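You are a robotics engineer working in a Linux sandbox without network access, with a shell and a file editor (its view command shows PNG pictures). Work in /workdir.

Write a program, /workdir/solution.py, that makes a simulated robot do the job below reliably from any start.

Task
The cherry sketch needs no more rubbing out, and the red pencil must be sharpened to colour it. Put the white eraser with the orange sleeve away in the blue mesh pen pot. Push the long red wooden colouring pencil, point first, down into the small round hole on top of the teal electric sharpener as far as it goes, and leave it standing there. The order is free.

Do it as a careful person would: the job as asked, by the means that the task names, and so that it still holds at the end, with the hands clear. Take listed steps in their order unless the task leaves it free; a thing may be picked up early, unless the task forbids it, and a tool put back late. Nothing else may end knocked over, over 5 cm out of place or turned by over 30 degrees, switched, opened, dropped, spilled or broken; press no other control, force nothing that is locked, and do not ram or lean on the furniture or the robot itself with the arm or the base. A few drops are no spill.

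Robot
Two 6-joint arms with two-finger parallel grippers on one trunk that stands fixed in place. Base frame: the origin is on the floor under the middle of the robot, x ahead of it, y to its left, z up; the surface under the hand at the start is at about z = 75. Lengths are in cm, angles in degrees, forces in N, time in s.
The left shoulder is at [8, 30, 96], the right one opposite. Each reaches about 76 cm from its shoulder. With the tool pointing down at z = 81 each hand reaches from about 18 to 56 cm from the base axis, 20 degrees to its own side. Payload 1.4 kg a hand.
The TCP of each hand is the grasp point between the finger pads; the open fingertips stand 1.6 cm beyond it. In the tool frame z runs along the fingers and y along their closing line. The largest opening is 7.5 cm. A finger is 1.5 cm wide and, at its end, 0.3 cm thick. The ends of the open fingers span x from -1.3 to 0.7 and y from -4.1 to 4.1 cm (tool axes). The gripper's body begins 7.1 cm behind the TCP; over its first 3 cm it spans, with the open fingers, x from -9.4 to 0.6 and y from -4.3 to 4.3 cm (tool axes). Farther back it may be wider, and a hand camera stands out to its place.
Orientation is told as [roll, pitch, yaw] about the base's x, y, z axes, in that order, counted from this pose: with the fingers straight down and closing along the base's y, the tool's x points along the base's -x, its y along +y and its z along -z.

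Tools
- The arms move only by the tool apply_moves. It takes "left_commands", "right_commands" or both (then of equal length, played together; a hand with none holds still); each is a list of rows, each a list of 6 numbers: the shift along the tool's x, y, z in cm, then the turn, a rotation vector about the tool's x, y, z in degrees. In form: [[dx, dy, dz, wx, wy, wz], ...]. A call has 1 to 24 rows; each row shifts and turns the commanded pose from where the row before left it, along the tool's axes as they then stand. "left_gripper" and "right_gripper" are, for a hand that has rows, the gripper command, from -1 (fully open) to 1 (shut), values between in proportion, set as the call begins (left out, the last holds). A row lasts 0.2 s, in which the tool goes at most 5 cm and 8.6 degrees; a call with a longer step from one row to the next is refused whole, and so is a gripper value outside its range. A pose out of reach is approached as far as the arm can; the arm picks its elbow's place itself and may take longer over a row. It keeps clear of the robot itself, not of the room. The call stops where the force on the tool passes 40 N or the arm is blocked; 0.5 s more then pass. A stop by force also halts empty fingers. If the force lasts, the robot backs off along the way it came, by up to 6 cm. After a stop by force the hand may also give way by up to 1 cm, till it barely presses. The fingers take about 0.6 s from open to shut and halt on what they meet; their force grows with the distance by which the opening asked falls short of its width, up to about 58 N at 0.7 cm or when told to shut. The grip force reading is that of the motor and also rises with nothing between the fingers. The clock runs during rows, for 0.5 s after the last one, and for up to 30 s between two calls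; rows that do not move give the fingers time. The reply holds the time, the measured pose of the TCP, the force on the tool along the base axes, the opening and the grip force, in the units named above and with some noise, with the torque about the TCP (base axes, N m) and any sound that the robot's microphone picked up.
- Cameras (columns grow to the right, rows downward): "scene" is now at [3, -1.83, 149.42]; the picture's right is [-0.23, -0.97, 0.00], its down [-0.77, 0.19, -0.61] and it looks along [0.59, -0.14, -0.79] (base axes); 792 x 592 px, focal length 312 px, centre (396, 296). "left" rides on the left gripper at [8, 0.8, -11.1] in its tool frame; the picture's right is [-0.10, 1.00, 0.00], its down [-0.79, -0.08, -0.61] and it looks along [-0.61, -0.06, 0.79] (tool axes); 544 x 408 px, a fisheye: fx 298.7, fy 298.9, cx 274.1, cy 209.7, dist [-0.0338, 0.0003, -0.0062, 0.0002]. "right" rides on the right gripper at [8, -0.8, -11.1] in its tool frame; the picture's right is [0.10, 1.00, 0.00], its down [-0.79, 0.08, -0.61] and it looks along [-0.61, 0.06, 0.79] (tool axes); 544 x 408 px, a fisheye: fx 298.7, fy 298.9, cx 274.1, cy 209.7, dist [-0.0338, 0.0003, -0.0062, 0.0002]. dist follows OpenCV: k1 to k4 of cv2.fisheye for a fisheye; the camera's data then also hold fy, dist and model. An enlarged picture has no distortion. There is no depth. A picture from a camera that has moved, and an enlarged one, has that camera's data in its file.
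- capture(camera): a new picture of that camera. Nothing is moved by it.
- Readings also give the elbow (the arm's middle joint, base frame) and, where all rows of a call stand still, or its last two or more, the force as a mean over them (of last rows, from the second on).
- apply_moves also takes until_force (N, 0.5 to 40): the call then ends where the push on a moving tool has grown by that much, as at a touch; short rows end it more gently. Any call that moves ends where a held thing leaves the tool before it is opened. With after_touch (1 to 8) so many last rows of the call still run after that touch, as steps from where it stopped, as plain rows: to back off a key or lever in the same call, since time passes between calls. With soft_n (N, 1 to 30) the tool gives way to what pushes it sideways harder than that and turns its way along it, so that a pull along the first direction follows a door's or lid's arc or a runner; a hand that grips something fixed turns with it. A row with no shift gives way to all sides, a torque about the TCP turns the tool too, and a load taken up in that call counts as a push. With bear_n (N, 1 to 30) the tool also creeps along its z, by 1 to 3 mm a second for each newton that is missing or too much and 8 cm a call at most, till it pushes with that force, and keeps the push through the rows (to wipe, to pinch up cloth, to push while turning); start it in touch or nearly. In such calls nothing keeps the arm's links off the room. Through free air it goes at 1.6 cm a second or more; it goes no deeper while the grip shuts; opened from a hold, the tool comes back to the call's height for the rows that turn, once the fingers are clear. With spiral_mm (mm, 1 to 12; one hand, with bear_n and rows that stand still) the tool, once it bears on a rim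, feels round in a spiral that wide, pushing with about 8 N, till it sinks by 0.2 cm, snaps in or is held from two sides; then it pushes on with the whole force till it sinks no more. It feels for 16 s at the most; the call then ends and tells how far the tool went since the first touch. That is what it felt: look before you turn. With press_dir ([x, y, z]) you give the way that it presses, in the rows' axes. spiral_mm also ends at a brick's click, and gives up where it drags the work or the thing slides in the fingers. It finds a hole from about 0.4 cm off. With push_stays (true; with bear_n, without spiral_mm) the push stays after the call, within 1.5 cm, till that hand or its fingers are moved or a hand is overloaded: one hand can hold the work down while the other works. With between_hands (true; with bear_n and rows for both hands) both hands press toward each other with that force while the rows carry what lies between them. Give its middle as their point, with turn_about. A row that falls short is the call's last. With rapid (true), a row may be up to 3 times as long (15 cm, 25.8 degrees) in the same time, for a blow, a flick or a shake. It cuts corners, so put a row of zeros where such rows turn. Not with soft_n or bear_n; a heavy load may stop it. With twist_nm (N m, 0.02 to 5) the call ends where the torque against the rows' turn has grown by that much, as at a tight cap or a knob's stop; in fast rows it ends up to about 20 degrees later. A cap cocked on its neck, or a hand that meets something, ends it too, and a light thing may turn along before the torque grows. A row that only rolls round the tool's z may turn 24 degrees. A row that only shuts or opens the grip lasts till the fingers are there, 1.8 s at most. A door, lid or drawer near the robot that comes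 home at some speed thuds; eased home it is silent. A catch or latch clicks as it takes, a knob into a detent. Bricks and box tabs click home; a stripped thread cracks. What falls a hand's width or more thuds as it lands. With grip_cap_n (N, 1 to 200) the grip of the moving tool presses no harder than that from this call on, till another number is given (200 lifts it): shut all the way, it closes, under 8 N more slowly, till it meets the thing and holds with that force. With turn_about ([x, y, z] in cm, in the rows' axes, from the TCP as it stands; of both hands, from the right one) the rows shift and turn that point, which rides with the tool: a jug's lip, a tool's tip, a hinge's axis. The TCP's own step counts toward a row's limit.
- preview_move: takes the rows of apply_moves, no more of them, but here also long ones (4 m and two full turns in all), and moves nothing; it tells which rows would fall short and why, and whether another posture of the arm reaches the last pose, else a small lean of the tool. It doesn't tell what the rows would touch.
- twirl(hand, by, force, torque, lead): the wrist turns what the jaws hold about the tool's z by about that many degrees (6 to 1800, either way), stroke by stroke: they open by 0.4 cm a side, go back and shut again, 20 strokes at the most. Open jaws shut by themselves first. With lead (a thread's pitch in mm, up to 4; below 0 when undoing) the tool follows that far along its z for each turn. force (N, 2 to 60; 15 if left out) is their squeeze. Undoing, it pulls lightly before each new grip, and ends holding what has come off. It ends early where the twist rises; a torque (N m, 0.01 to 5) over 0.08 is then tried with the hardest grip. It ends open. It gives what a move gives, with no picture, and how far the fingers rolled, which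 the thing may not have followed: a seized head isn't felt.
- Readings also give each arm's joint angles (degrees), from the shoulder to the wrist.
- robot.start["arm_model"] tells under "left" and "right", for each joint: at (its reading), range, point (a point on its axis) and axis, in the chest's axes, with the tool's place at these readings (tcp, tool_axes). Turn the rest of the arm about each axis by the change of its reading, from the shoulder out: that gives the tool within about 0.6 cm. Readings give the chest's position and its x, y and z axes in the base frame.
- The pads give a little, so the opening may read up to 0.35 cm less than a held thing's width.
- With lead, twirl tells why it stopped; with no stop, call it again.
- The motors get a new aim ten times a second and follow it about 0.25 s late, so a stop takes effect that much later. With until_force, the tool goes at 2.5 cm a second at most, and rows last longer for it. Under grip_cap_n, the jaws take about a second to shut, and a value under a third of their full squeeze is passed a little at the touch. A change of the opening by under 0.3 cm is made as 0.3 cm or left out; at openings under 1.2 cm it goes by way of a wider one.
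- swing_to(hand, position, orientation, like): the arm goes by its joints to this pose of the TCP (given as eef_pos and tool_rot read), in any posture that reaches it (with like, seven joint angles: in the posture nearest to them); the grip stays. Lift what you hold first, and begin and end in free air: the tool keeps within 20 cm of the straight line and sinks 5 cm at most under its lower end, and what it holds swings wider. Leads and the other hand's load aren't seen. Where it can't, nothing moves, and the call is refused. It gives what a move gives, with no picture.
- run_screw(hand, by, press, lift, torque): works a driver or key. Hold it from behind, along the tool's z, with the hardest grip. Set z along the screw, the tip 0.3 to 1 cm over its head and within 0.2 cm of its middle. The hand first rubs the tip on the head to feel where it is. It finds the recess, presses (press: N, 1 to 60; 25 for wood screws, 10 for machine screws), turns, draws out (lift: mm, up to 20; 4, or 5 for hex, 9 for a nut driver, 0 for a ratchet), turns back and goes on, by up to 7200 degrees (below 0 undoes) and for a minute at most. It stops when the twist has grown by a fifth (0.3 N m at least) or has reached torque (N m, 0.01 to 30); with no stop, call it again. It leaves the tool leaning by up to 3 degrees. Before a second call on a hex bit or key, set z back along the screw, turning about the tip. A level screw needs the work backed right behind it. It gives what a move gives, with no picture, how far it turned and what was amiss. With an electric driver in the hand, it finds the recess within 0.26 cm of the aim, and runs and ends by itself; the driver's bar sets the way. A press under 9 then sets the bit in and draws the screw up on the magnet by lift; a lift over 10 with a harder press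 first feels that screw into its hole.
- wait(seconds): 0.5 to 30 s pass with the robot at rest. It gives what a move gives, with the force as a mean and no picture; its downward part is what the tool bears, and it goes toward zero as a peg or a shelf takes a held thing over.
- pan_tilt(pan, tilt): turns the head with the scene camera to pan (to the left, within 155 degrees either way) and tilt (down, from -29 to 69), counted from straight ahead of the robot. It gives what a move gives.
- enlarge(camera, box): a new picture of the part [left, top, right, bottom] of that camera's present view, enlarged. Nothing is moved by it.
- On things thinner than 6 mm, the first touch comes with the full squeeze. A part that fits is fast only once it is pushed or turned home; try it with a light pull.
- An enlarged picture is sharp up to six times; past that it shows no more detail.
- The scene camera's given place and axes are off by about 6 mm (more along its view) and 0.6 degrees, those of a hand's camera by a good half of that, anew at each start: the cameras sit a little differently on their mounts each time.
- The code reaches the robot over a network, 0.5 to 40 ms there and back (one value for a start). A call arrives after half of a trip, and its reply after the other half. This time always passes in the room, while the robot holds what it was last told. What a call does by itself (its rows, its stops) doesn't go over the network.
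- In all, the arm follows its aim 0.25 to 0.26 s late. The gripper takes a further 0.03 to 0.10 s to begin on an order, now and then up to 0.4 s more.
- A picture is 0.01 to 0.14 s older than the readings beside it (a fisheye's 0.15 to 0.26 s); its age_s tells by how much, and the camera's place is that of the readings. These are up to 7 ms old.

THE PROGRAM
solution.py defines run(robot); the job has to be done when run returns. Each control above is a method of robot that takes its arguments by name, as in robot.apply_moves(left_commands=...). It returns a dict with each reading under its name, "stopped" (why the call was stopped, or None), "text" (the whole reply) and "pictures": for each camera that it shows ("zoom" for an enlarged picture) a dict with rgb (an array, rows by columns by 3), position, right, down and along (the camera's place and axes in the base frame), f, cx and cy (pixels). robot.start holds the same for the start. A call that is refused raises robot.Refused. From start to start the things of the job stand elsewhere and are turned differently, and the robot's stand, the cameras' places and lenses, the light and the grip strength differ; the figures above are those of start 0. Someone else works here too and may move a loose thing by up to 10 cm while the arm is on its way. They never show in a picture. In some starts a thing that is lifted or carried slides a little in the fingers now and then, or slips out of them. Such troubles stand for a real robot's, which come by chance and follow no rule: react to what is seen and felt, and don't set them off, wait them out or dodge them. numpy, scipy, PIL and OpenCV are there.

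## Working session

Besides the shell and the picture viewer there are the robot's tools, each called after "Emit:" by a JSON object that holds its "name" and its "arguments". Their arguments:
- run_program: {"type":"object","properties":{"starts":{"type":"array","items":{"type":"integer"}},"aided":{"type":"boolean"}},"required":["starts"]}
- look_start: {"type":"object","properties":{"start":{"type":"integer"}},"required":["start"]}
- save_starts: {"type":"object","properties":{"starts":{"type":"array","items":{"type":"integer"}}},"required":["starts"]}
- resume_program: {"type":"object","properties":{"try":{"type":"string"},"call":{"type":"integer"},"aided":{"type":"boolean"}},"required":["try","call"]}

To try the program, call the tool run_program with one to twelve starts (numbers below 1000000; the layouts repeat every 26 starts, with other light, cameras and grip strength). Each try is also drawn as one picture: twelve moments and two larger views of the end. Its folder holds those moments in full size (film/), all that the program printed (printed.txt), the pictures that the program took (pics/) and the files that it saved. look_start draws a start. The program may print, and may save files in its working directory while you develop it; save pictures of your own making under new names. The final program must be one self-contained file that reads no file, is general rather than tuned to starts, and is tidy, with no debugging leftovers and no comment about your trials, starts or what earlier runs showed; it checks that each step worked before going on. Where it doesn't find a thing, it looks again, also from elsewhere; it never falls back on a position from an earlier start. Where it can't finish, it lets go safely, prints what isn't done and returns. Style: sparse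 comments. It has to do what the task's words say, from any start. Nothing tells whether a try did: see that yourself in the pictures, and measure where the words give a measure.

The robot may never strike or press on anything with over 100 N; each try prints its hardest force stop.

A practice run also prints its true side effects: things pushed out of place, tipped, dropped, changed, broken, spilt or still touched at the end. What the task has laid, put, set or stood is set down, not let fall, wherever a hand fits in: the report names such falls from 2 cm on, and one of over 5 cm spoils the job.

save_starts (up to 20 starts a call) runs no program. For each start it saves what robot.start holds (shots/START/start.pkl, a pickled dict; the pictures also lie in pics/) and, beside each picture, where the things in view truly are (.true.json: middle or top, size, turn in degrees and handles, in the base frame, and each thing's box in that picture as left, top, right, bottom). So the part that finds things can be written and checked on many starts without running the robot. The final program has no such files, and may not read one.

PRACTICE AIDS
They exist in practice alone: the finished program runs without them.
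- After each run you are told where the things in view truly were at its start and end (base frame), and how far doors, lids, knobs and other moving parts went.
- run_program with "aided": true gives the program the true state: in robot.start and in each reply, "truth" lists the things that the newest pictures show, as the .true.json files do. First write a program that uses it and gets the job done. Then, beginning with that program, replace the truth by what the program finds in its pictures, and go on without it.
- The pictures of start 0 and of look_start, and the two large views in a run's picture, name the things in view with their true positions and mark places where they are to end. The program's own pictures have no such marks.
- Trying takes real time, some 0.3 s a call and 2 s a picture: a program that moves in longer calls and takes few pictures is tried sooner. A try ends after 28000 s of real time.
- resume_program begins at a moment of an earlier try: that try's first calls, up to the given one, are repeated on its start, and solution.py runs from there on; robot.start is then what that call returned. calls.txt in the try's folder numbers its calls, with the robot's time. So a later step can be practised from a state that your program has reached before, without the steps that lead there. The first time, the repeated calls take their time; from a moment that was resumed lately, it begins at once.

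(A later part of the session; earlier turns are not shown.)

Emit:
{"name": "run_program", "arguments": {"starts": [7020,7021,7022,7023,7024,7025,7026,7027,7028,7029,7030,7031]}}

```text
start 7020: the program ran to its end; ended at 187 s after 117 calls; force stops 0; side effects: none; picture: runs/034_start7020/film.png
truly, at the start (base frame, cm): eraser middle [42.8, -6.6, 75.6], turned -176.0 degrees; pen pot middle [40.7, -21.3, 79.9], turned 81.0 degrees; blunt colouring pencil middle [48.4, 3.0, 75.4], turned -90.0 degrees; sharpener's mouth top [55.4, 16.0, 83.0], turned 149.0 degrees; electric pencil sharpener middle [54.5, 14.5, 80.9], turned 149.0 degrees; felt pen cap middle [66.1, -20.1, 75.6], turned -3.0 degrees; wine felt pen cap middle [67.5, -20.3, 75.6], turned 87.0 degrees; felt pen cap middle [68.9, -20.2, 75.6], turned -3.0 degrees; felt pen middle [66.4, -14.4, 75.6], turned -3.0 degrees; felt pen cap middle [70.2, -20.1, 75.6], turned -3.0 degrees; wine felt pen middle [67.8, -14.5, 75.6], turned 87.0 degrees; felt pen cap middle [71.8, -20.3, 75.6], turned -3.0 degrees; felt pen middle [69.2, -14.4, 75.6], turned -3.0 degrees; pencil sketch of cherries middle [73.5, 23.5, 75.0], its own corners [[62.5, 30.1, 75.0], [63.5, 15.4, 75.0], [84.5, 16.9, 75.0], [83.5, 31.6, 75.0]], 100% lying open; lime felt pen cap middle [73.1, -20.4, 75.6], turned -4.0 degrees; felt pen middle [70.6, -14.4, 75.6], turned -3.0 degrees
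truly, at the end (base frame, cm): eraser middle [40.6, -21.4, 76.0], turned -172.0 degrees; pen pot middle [40.4, -21.5, 79.9], turned 82.0 degrees; blunt colouring pencil middle [55.1, 16.5, 91.6], turned -119.0 degrees; sharpener's mouth top [55.5, 16.0, 83.0], turned 149.0 degrees; electric pencil sharpener middle [54.5, 14.5, 80.9], turned 149.0 degrees; right table drawer middle [58.7, -70.0, 65.5], slid to 0.0 (shut 0.0, open 32.0); felt pen cap middle [66.1, -20.1, 75.6], turned -3.0 degrees; wine felt pen cap middle [67.5, -20.3, 75.6], turned 87.0 degrees
truly, parts that move: right table drawer slides from 0 (shut) to 320 (open) mm: 0 at the start, 0 to 0 on the way, 0 at the end; left table drawer slides from 0 (shut) to 320 (open) mm: 0 at the start, 0 to 0 on the way, 0 at the end
Done.

start 7021: the program ran to its end; ended at 194 s after 145 calls; force stops 0; side effects: none; picture: runs/034_start7021/film.png
truly, at the start (base frame, cm): eraser middle [56.6, -15.0, 75.6], turned 13.0 degrees; pen pot middle [58.5, -30.5, 79.9], turned 56.0 degrees; blunt colouring pencil middle [53.4, 3.0, 75.4], turned -90.0 degrees; sharpener's mouth top [61.8, 26.9, 83.0], turned 134.0 degrees; electric pencil sharpener middle [60.5, 25.7, 80.9], turned 134.0 degrees; felt pen cap middle [71.1, -20.1, 75.6], turned -3.0 degrees; wine felt pen cap middle [72.5, -20.3, 75.6], turned 87.0 degrees; felt pen cap middle [73.9, -20.2, 75.6], turned -3.0 degrees; felt pen middle [71.4, -14.4, 75.6], turned -3.0 degrees; felt pen cap middle [75.2, -20.1, 75.6], turned -3.0 degrees; wine felt pen middle [72.8, -14.5, 75.6], turned 87.0 degrees; felt pen cap middle [76.8, -20.3, 75.6], turned -3.0 degrees; felt pen middle [74.2, -14.4, 75.6], turned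 -3.0 degrees; lime felt pen cap middle [78.1, -20.4, 75.6], turned -4.0 degrees; pencil sketch of cherries middle [78.5, 23.5, 75.0], its own corners [[67.5, 30.1, 75.0], [68.5, 15.4, 75.0], [89.5, 16.9, 75.0], [88.5, 31.6, 75.0]], 100% lying open; felt pen middle [75.6, -14.4, 75.6], turned -3.0 degrees
truly, at the end (base frame, cm): eraser middle [58.9, -30.5, 76.0], turned 2.0 degrees; pen pot middle [58.5, -30.5, 79.9], turned 56.0 degrees; blunt colouring pencil middle [61.5, 26.7, 91.6], turned -21.0 degrees; sharpener's mouth top [61.8, 26.9, 83.0], turned 134.0 degrees; electric pencil sharpener middle [60.5, 25.7, 80.9], turned 134.0 degrees
truly, parts that move: left table drawer slides from 0 (shut) to 320 (open) mm: 0 at the start, 0 to 0 on the way, 0 at the end
Starting over: the pencil may have been moved
Done.

start 7022: the program ran to its end; ended at 158 s after 111 calls; force stops 0; side effects: none; picture: runs/034_start7022/film.png
truly, at the start (base frame, cm): eraser middle [53.9, -9.8, 75.6], turned -139.0 degrees; pen pot middle [48.3, -26.3, 79.9], turned 13.0 degrees; blunt colouring pencil middle [53.4, 3.0, 75.4], turned -90.0 degrees; sharpener's mouth top [53.5, 15.4, 83.0], turned -151.0 degrees; shavings tray middle [52.9, 16.5, 77.7], turned -151.0 degrees; electric pencil sharpener middle [54.4, 13.8, 80.9], turned -151.0 degrees; felt pen cap middle [71.1, -20.1, 75.6], turned -3.0 degrees; wine felt pen cap middle [72.5, -20.3, 75.6], turned 87.0 degrees; felt pen cap middle [73.9, -20.2, 75.6], turned -3.0 degrees; felt pen middle [71.4, -14.4, 75.6], turned -3.0 degrees; felt pen cap middle [75.2, -20.1, 75.6], turned -3.0 degrees; wine felt pen middle [72.8, -14.5, 75.6], turned 87.0 degrees; felt pen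 cap middle [76.8, -20.3, 75.6], turned -3.0 degrees; felt pen middle [74.2, -14.4, 75.6], turned -3.0 degrees; pencil sketch of cherries middle [78.5, 23.5, 75.0], its own corners [[67.5, 30.1, 75.0], [68.5, 15.4, 75.0], [89.5, 16.9, 75.0], [88.5, 31.6, 75.0]], 100% lying open; lime felt pen cap middle [78.1, -20.4, 75.6], turned -4.0 degrees
truly, at the end (base frame, cm): eraser middle [47.6, -26.4, 76.0], turned -160.0 degrees; pen pot middle [48.2, -26.2, 79.9], turned 14.0 degrees; blunt colouring pencil middle [53.8, 15.0, 91.6], turned -60.0 degrees; sharpener's mouth top [53.5, 15.4, 83.0], turned -151.0 degrees; shavings tray middle [52.9, 16.5, 77.7], turned -151.0 degrees; electric pencil sharpener middle [54.4, 13.8, 80.9], turned -151.0 degrees
truly, parts that move: left table drawer slides from 0 (shut) to 320 (open) mm: 0 at the start, 0 to 0 on the way, 0 at the end
Done.

start 7023: the program ran to its end; ended at 174 s after 111 calls; force stops 0; side effects: none; picture: runs/034_start7023/film.png
truly, at the start (base frame, cm): eraser middle [58.2, -17.5, 75.6], turned 179.0 degrees; pen pot middle [52.3, -27.9, 79.9], turned -1.0 degrees; blunt colouring pencil middle [48.4, -2.0, 75.4], turned -90.0 degrees; sharpener's mouth top [45.8, 8.4, 83.0], turned -51.0 degrees; electric pencil sharpener middle [47.2, 9.5, 80.9], turned -51.0 degrees; shavings tray middle [44.8, 7.5, 77.7], turned -51.0 degrees; felt pen cap middle [66.1, -25.1, 75.6], turned -3.0 degrees; wine felt pen cap middle [67.5, -25.3, 75.6], turned 87.0 degrees; felt pen middle [66.4, -19.4, 75.6], turned -3.0 degrees; felt pen cap middle [68.9, -25.2, 75.6], turned -3.0 degrees; wine felt pen middle [67.8, -19.5, 75.6], turned 87.0 degrees; felt pen cap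 middle [70.2, -25.1, 75.6], turned -3.0 degrees; felt pen middle [69.2, -19.4, 75.6], turned -3.0 degrees; felt pen cap middle [71.8, -25.3, 75.6], turned -3.0 degrees; felt pen middle [70.6, -19.4, 75.6], turned -3.0 degrees; lime felt pen cap middle [73.1, -25.4, 75.6], turned -4.0 degrees
truly, at the end (base frame, cm): eraser middle [52.2, -27.6, 76.0], turned -177.0 degrees; pen pot middle [52.1, -27.6, 79.9], turned 0.0 degrees; blunt colouring pencil middle [46.4, 8.5, 91.6], turned -66.0 degrees; sharpener's mouth top [45.8, 8.4, 83.0], turned -51.0 degrees; electric pencil sharpener middle [47.2, 9.5, 80.9], turned -51.0 degrees; felt pen cap middle [66.1, -25.1, 75.6], turned -3.0 degrees; wine felt pen cap middle [67.5, -25.3, 75.6], turned 87.0 degrees; pencil shaving middle [42.9, 8.3, 76.4], turned -51.0 degrees; felt pen cap middle [68.9, -25.2, 75.6], turned -3.0 degrees; shavings tray middle [44.8, 7.5, 77.7], turned -51.0 degrees; felt pen cap middle [70.2, -25.1, 75.6], turned -3.0 degrees; pencil shaving middle [44.3, 6.5, 76.4], turned 19.0 degrees; felt pen cap middle [71.8, -25.3, 75.6], turned -3.0 degrees; felt pen middle [66.4, -19.4, 75.6], turned -3.0 degrees
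truly, parts that move: left table drawer slides from 0 (shut) to 320 (open) mm: 0 at the start, 0 to 0 on the way, 0 at the end
Done.

start 7024: the program ran to its end; ended at 186 s after 121 calls; force stops 0; side effects: none; picture: runs/034_start7024/film.png
truly, at the start (base frame, cm): eraser middle [51.7, -4.0, 75.6], turned -52.0 degrees; pen pot middle [51.9, -15.4, 79.9], turned -35.0 degrees; blunt colouring pencil middle [53.4, 8.0, 75.4], turned -91.0 degrees; sharpener's mouth top [55.7, 26.2, 83.0], turned 69.0 degrees; electric pencil sharpener middle [54.0, 26.9, 80.9], turned 69.0 degrees; shavings tray middle [56.9, 25.8, 77.7], turned 69.0 degrees; felt pen cap middle [71.1, -15.1, 75.6], turned -3.0 degrees; wine felt pen cap middle [72.5, -15.3, 75.6], turned 87.0 degrees; felt pen cap middle [73.9, -15.2, 75.6], turned -3.0 degrees; felt pen cap middle [75.2, -15.1, 75.6], turned -3.0 degrees; felt pen middle [71.4, -9.4, 75.6], turned -3.0 degrees; pencil sketch of cherries middle [78.5, 28.5, 75.0], its own corners [[67.5, 35.1, 75.0], [68.5, 20.4, 75.0], [89.5, 21.9, 75.0], [88.5, 36.6, 75.0]], 100% lying open; wine felt pen middle [72.8, -9.5, 75.6], turned 87.0 degrees; left table drawer middle [63.7, 5.0, 65.5], slid to 0.0 (shut 0.0, open 32.0); felt pen cap middle [76.8, -15.3, 75.6], turned -3.0 degrees; felt pen middle [74.2, -9.4, 75.6], turned -3.0 degrees
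truly, at the end (base frame, cm): eraser middle [51.4, -14.7, 76.0], turned -149.0 degrees; pen pot middle [51.9, -15.4, 79.9], turned -35.0 degrees; blunt colouring pencil middle [56.2, 26.5, 91.6], turned -51.0 degrees; sharpener's mouth top [55.7, 26.2, 83.0], turned 70.0 degrees; electric pencil sharpener middle [54.0, 26.8, 80.9], turned 70.0 degrees; right table drawer middle [63.7, -65.0, 65.5], slid to 0.0 (shut 0.0, open 32.0)
truly, parts that move: left table drawer slides from 0 (shut) to 320 (open) mm: 0 at the start, 0 to 0 on the way, 0 at the end; right table drawer slides from 0 (shut) to 320 (open) mm: 0 at the start, 0 to 0 on the way, 0 at the end
Done.

start 7025: the program ran to its end; ended at 168 s after 118 calls; force stops 0; side effects: none; picture: runs/034_start7025/film.png
truly, at the start (base frame, cm): eraser middle [65.4, -24.6, 75.6], turned 130.0 degrees; pen pot middle [50.4, -19.9, 79.9], turned 169.0 degrees; blunt colouring pencil middle [53.4, -2.0, 75.4], turned -90.0 degrees; sharpener's mouth top [49.5, 17.2, 83.0], turned -94.0 degrees; shavings tray middle [48.2, 17.3, 77.7], turned -94.0 degrees; electric pencil sharpener middle [51.3, 17.1, 80.9], turned -94.0 degrees; felt pen cap middle [71.1, -25.1, 75.6], turned -3.0 degrees; wine felt pen cap middle [72.5, -25.3, 75.6], turned 87.0 degrees; felt pen middle [71.4, -19.4, 75.6], turned -3.0 degrees; felt pen cap middle [73.9, -25.2, 75.6], turned -3.0 degrees; wine felt pen middle [72.8, -19.5, 75.6], turned 87.0 degrees; felt pen cap middle [75.2, -25.1, 75.6], turned -3.0 degrees; felt pen middle [74.2, -19.4, 75.6], turned -3.0 degrees; felt pen cap middle [76.8, -25.3, 75.6], turned -3.0 degrees; felt pen middle [75.6, -19.4, 75.6], turned -3.0 degrees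; lime felt pen cap middle [78.1, -25.4, 75.6], turned -4.0 degrees
truly, at the end (base frame, cm): eraser middle [50.4, -20.0, 76.0], turned -173.0 degrees; pen pot middle [50.4, -19.9, 79.9], turned 169.0 degrees; blunt colouring pencil middle [49.7, 17.2, 91.7], turned -43.0 degrees; sharpener's mouth top [49.5, 17.1, 83.0], turned -93.0 degrees; pencil shaving middle [47.3, 19.1, 76.4], turned -93.0 degrees; electric pencil sharpener middle [51.3, 17.0, 80.9], turned -93.0 degrees; shavings tray middle [48.2, 17.2, 77.7], turned -93.0 degrees; pencil shaving middle [47.1, 16.8, 76.4], turned -23.0 degrees; felt pen cap middle [71.1, -25.1, 75.6], turned -3.0 degrees
truly, parts that move: left table drawer slides from 0 (shut) to 320 (open) mm: 0 at the start, 0 to 0 on the way, 0 at the end
Done.

start 7026: the program ran to its end; ended at 165 s after 112 calls; force stops 0; side effects: none; picture: runs/034_start7026/film.png
truly, at the start (base frame, cm): eraser middle [51.0, -4.4, 75.6], turned 38.0 degrees; pen pot middle [42.8, -16.7, 79.9], turned 101.0 degrees; blunt colouring pencil middle [48.4, 3.0, 75.4], turned -90.0 degrees; sharpener's mouth top [57.4, 17.5, 83.0], turned 102.0 degrees; electric pencil sharpener middle [55.6, 17.1, 80.9], turned 102.0 degrees; felt pen cap middle [66.1, -20.1, 75.6], turned -3.0 degrees; wine felt pen cap middle [67.5, -20.3, 75.6], turned 87.0 degrees; felt pen cap middle [68.9, -20.2, 75.6], turned -3.0 degrees; felt pen middle [66.4, -14.4, 75.6], turned -3.0 degrees; felt pen cap middle [70.2, -20.1, 75.6], turned -3.0 degrees; wine felt pen middle [67.8, -14.5, 75.6], turned 87.0 degrees; felt pen cap middle [71.8, -20.3, 75.6], turned -3.0 degrees; felt pen middle [69.2, -14.4, 75.6], turned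 -3.0 degrees; lime felt pen cap middle [73.1, -20.4, 75.6], turned -4.0 degrees; pencil sketch of cherries middle [73.5, 23.5, 75.0], its own corners [[62.5, 30.1, 75.0], [63.5, 15.4, 75.0], [84.5, 16.9, 75.0], [83.5, 31.6, 75.0]], 100% lying open; felt pen middle [70.6, -14.4, 75.6], turned -3.0 degrees
truly, at the end (base frame, cm): eraser middle [43.2, -16.7, 76.0], turned 21.0 degrees; pen pot middle [42.8, -16.7, 79.9], turned 101.0 degrees; blunt colouring pencil middle [57.7, 17.1, 91.6], turned -28.0 degrees; sharpener's mouth top [57.4, 17.5, 83.0], turned 103.0 degrees; electric pencil sharpener middle [55.6, 17.1, 80.9], turned 103.0 degrees; felt pen cap middle [66.1, -20.1, 75.6], turned -3.0 degrees; right table drawer middle [58.7, -70.0, 65.5], slid to 0.0 (shut 0.0, open 32.0); wine felt pen cap middle [67.5, -20.3, 75.6], turned 87.0 degrees; felt pen cap middle [68.9, -20.2, 75.6], turned -3.0 degrees
truly, parts that move: right table drawer slides from 0 (shut) to 320 (open) mm: 0 at the start, 0 to 0 on the way, 0 at the end; left table drawer slides from 0 (shut) to 320 (open) mm: 0 at the start, 0 to 0 on the way, 0 at the end
Done.

start 7027: the program ran to its end; ended at 162 s after 116 calls; force stops 0; side effects: none; picture: runs/034_start7027/film.png
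truly, at the start (base frame, cm): eraser middle [57.8, -8.0, 75.6], turned 9.0 degrees; pen pot middle [47.7, -21.7, 79.9], turned 115.0 degrees; blunt colouring pencil middle [48.4, -2.0, 75.4], turned -90.0 degrees; sharpener's mouth top [42.8, 21.3, 83.0], turned -105.0 degrees; electric pencil sharpener middle [44.5, 20.8, 80.9], turned -105.0 degrees; shavings tray middle [41.5, 21.6, 77.7], turned -105.0 degrees; pencil shaving middle [40.4, 21.4, 76.4], turned -35.0 degrees; felt pen cap middle [66.1, -25.1, 75.6], turned -3.0 degrees; wine felt pen cap middle [67.5, -25.3, 75.6], turned 87.0 degrees; felt pen middle [66.4, -19.4, 75.6], turned -3.0 degrees; felt pen cap middle [68.9, -25.2, 75.6], turned -3.0 degrees; wine felt pen middle [67.8, -19.5, 75.6], turned 87.0 degrees; felt pen cap middle [70.2, -25.1, 75.6], turned -3.0 degrees; felt pen middle [69.2, -19.4, 75.6], turned -3.0 degrees; felt pen cap middle [71.8, -25.3, 75.6], turned -3.0 degrees; felt pen middle [70.6, -19.4, 75.6], turned -3.0 degrees
truly, at the end (base frame, cm): eraser middle [47.8, -22.0, 76.0], turned 18.0 degrees; pen pot middle [47.6, -21.9, 79.9], turned 114.0 degrees; blunt colouring pencil middle [42.7, 20.7, 91.6], turned -42.0 degrees; sharpener's mouth top [42.8, 21.3, 83.0], turned -105.0 degrees; electric pencil sharpener middle [44.5, 20.8, 80.9], turned -105.0 degrees; shavings tray middle [41.5, 21.6, 77.7], turned -105.0 degrees; felt pen cap middle [66.1, -25.1, 75.6], turned -3.0 degrees; wine felt pen cap middle [67.5, -25.3, 75.6], turned 87.0 degrees; felt pen cap middle [68.9, -25.2, 75.6], turned -3.0 degrees; felt pen cap middle [70.2, -25.1, 75.6], turned -3.0 degrees; felt pen cap middle [71.8, -25.3, 75.6], turned -3.0 degrees; felt pen middle [66.4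, -19.4, 75.6], turned -3.0 degrees; begun strawberry drawing middle [77.1, -42.6, 75.0], its own corners [[67.0, -27.5, 75.0], [66.3, -57.1, 75.0], [87.2, -57.7, 75.0], [88.0, -28.0, 75.0]], 100% lying open
truly, parts that move: left table drawer slides from 0 (shut) to 320 (open) mm: 0 at the start, 0 to 0 on the way, 0 at the end
Done.

start 7028: the program ran to its end; ended at 183 s after 116 calls; force stops 0; side effects: none; picture: runs/034_start7028/film.png
truly, at the start (base frame, cm): eraser middle [48.6, -20.3, 75.6], turned 154.0 degrees; pen pot middle [62.4, -40.8, 79.9], turned 139.0 degrees; blunt colouring pencil middle [53.4, -2.0, 75.4], turned -90.0 degrees; sharpener's mouth top [52.3, 17.4, 83.0], turned -64.0 degrees; electric pencil sharpener middle [53.9, 18.2, 80.9], turned -64.0 degrees; shavings tray middle [51.1, 16.8, 77.7], turned -64.0 degrees; felt pen cap middle [71.1, -25.1, 75.6], turned -3.0 degrees; wine felt pen cap middle [72.5, -25.3, 75.6], turned 87.0 degrees; felt pen middle [71.4, -19.4, 75.6], turned -3.0 degrees; felt pen cap middle [73.9, -25.2, 75.6], turned -3.0 degrees; wine felt pen middle [72.8, -19.5, 75.6], turned 87.0 degrees; felt pen cap middle [75.2, -25.1, 75.6], turned -3.0 degrees; felt pen middle [74.2, -19.4, 75.6], turned -3.0 degrees; felt pen cap middle [76.8, -25.3, 75.6], turned -3.0 degrees; felt pen middle [75.6, -19.4, 75.6], turned -3.0 degrees; lime felt pen cap middle [78.1, -25.4, 75.6], turned -4.0 degrees
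truly, at the end (base frame, cm): eraser middle [63.2, -41.2, 76.0], turned 168.0 degrees; pen pot middle [62.4, -40.8, 79.9], turned 139.0 degrees; blunt colouring pencil middle [52.6, 17.8, 91.6], turned -67.0 degrees; sharpener's mouth top [52.3, 17.4, 83.0], turned -64.0 degrees; electric pencil sharpener middle [53.9, 18.2, 80.9], turned -64.0 degrees; shavings tray middle [51.1, 16.8, 77.7], turned -64.0 degrees; felt pen cap middle [71.1, -25.1, 75.6], turned -3.0 degrees; wine felt pen cap middle [72.5, -25.3, 75.6], turned 87.0 degrees
truly, parts that move: left table drawer slides from 0 (shut) to 320 (open) mm: 0 at the start, 0 to 0 on the way, 0 at the end
Done.

start 7029: the program ran to its end; ended at 166 s after 113 calls; force stops 0; side effects: none; picture: runs/034_start7029/film.png
truly, at the start (base frame, cm): eraser middle [62.5, -9.0, 75.6], turned 61.0 degrees; pen pot middle [51.5, -21.0, 79.9], turned -73.0 degrees; blunt colouring pencil middle [53.4, 8.0, 75.4], turned -90.0 degrees; sharpener's mouth top [58.8, 23.4, 83.0], turned 48.0 degrees; electric pencil sharpener middle [57.5, 24.6, 80.9], turned 48.0 degrees; shavings tray middle [59.8, 22.5, 77.7], turned 48.0 degrees; felt pen cap middle [71.1, -15.1, 75.6], turned -3.0 degrees; wine felt pen cap middle [72.5, -15.3, 75.6], turned 87.0 degrees; felt pen cap middle [73.9, -15.2, 75.6], turned -3.0 degrees; felt pen cap middle [75.2, -15.1, 75.6], turned -3.0 degrees; felt pen middle [71.4, -9.4, 75.6], turned -3.0 degrees; pencil sketch of cherries middle [78.5, 28.5, 75.0], its own corners [[67.5, 35.2, 75.0], [68.5, 20.4, 75.0], [89.5, 21.9, 75.0], [88.5, 36.6, 75.0]], 100% lying open; left table drawer middle [63.7, 5.0, 65.5], slid to 0.0 (shut 0.0, open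 32.0); wine felt pen middle [72.8, -9.5, 75.6], turned 87.0 degrees; felt pen cap middle [76.8, -15.3, 75.6], turned -3.0 degrees; felt pen middle [74.2, -9.4, 75.6], turned -3.0 degrees
truly, at the end (base frame, cm): eraser middle [50.9, -20.9, 76.0], turned 14.0 degrees; pen pot middle [51.4, -21.0, 79.9], turned -73.0 degrees; blunt colouring pencil middle [58.4, 23.6, 91.6], turned -29.0 degrees; sharpener's mouth top [58.9, 23.3, 83.0], turned 49.0 degrees; electric pencil sharpener middle [57.5, 24.4, 80.9], turned 49.0 degrees; shavings tray middle [59.9, 22.4, 77.7], turned 49.0 degrees; right table drawer middle [63.7, -65.0, 65.5], slid to 0.0 (shut 0.0, open 32.0)
truly, parts that move: left table drawer slides from 0 (shut) to 320 (open) mm: 0 at the start, 0 to 0 on the way, 0 at the end; right table drawer slides from 0 (shut) to 320 (open) mm: 0 at the start, 0 to 0 on the way, 0 at the end
Done.

start 7030: the program ran to its end; ended at 155 s after 109 calls; force stops 0; side effects: none; picture: runs/034_start7030/film.png
truly, at the start (base frame, cm): eraser middle [61.3, -25.2, 75.6], turned -158.0 degrees; pen pot middle [43.2, -30.6, 79.9], turned -16.0 degrees; blunt colouring pencil middle [48.4, -2.0, 75.4], turned -90.0 degrees; sharpener's mouth top [51.3, 11.8, 83.0], turned 170.0 degrees; shavings tray middle [51.5, 13.1, 77.7], turned 170.0 degrees; electric pencil sharpener middle [51.0, 10.0, 80.9], turned 170.0 degrees; felt pen cap middle [66.1, -25.1, 75.6], turned -3.0 degrees; wine felt pen cap middle [67.5, -25.3, 75.6], turned 87.0 degrees; felt pen middle [66.4, -19.4, 75.6], turned -3.0 degrees; felt pen cap middle [68.9, -25.2, 75.6], turned -3.0 degrees; wine felt pen middle [67.8, -19.5, 75.6], turned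 87.0 degrees; felt pen cap middle [70.2, -25.1, 75.6], turned -3.0 degrees; felt pen middle [69.2, -19.4, 75.6], turned -3.0 degrees; felt pen cap middle [71.8, -25.3, 75.6], turned -3.0 degrees; felt pen middle [70.6, -19.4, 75.6], turned -3.0 degrees; lime felt pen cap middle [73.1, -25.4, 75.6], turned -4.0 degrees
truly, at the end (base frame, cm): eraser middle [43.0, -30.6, 76.0], turned 179.0 degrees; pen pot middle [43.2, -30.6, 79.9], turned -16.0 degrees; blunt colouring pencil middle [50.8, 11.9, 91.6], turned -58.0 degrees; sharpener's mouth top [51.4, 11.8, 83.0], turned 170.0 degrees; shavings tray middle [51.6, 13.1, 77.7], turned 170.0 degrees; felt pen cap middle [66.1, -25.1, 75.6], turned -3.0 degrees; wine felt pen cap middle [67.5, -25.3, 75.6], turned 87.0 degrees; electric pencil sharpener middle [51.0, 10.0, 80.9], turned 170.0 degrees; felt pen cap middle [68.9, -25.2, 75.6], turned -3.0 degrees; felt pen cap middle [70.2, -25.1, 75.6], turned -3.0 degrees; felt pen middle [66.4, -19.4, 75.6], turned -3.0 degrees; felt pen cap middle [71.8, -25.3, 75.6], turned -3.0 degrees
truly, parts that move: left table drawer slides from 0 (shut) to 320 (open) mm: 0 at the start, 0 to 0 on the way, 0 at the end
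Done.

start 7031: the program ran to its end; ended at 237 s after 156 calls; force stops 0; side effects: none; picture: runs/034_start7031/film.png
truly, at the start (base frame, cm): eraser middle [57.7, -6.7, 75.6], turned 124.0 degrees; pen pot middle [60.4, -21.4, 79.9], turned 149.0 degrees; blunt colouring pencil middle [53.4, 3.0, 75.4], turned -90.0 degrees; sharpener's mouth top [58.6, 9.6, 83.0], turned -90.0 degrees; shavings tray middle [57.3, 9.6, 77.7], turned -90.0 degrees; electric pencil sharpener middle [60.4, 9.6, 80.9], turned -90.0 degrees; felt pen cap middle [71.1, -20.1, 75.6], turned -3.0 degrees; wine felt pen cap middle [72.5, -20.3, 75.6], turned 87.0 degrees; felt pen cap middle [73.9, -20.2, 75.6], turned -3.0 degrees; felt pen middle [71.4, -14.4, 75.6], turned -3.0 degrees; felt pen cap middle [75.2, -20.1, 75.6], turned -3.0 degrees; wine felt pen middle [72.8, -14.5, 75.6], turned 87.0 degrees; felt pen cap middle [76.8, -20.3, 75.6], turned -3.0 degrees; felt pen middle [74.2, -14.4, 75.6], turned -3.0 degrees; lime felt pen cap middle [78.1, -20.4, 75.6], turned -4.0 degrees; pencil sketch of cherries middle [78.5, 23.5, 75.0], its own corners [[67.5, 30.1, 75.0], [68.5, 15.4, 75.0], [89.5, 16.9, 75.0], [88.5, 31.6, 75.0]], 100% lying open
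truly, at the end (base frame, cm): eraser middle [60.5, -22.0, 76.0], turned -175.0 degrees; pen pot middle [60.1, -21.8, 79.9], turned 150.0 degrees; blunt colouring pencil middle [58.5, 9.1, 91.6], turned -102.0 degrees; sharpener's mouth top [58.6, 9.6, 83.0], turned -90.0 degrees; shavings tray middle [57.3, 9.6, 77.7], turned -90.0 degrees; electric pencil sharpener middle [60.4, 9.6, 80.9], turned -90.0 degrees
truly, parts that move: left table drawer slides from 0 (shut) to 320 (open) mm: 0 at the start, 0 to 0 on the way, 0 at the end
Starting over: the fingers missed the eraser
Done.
```

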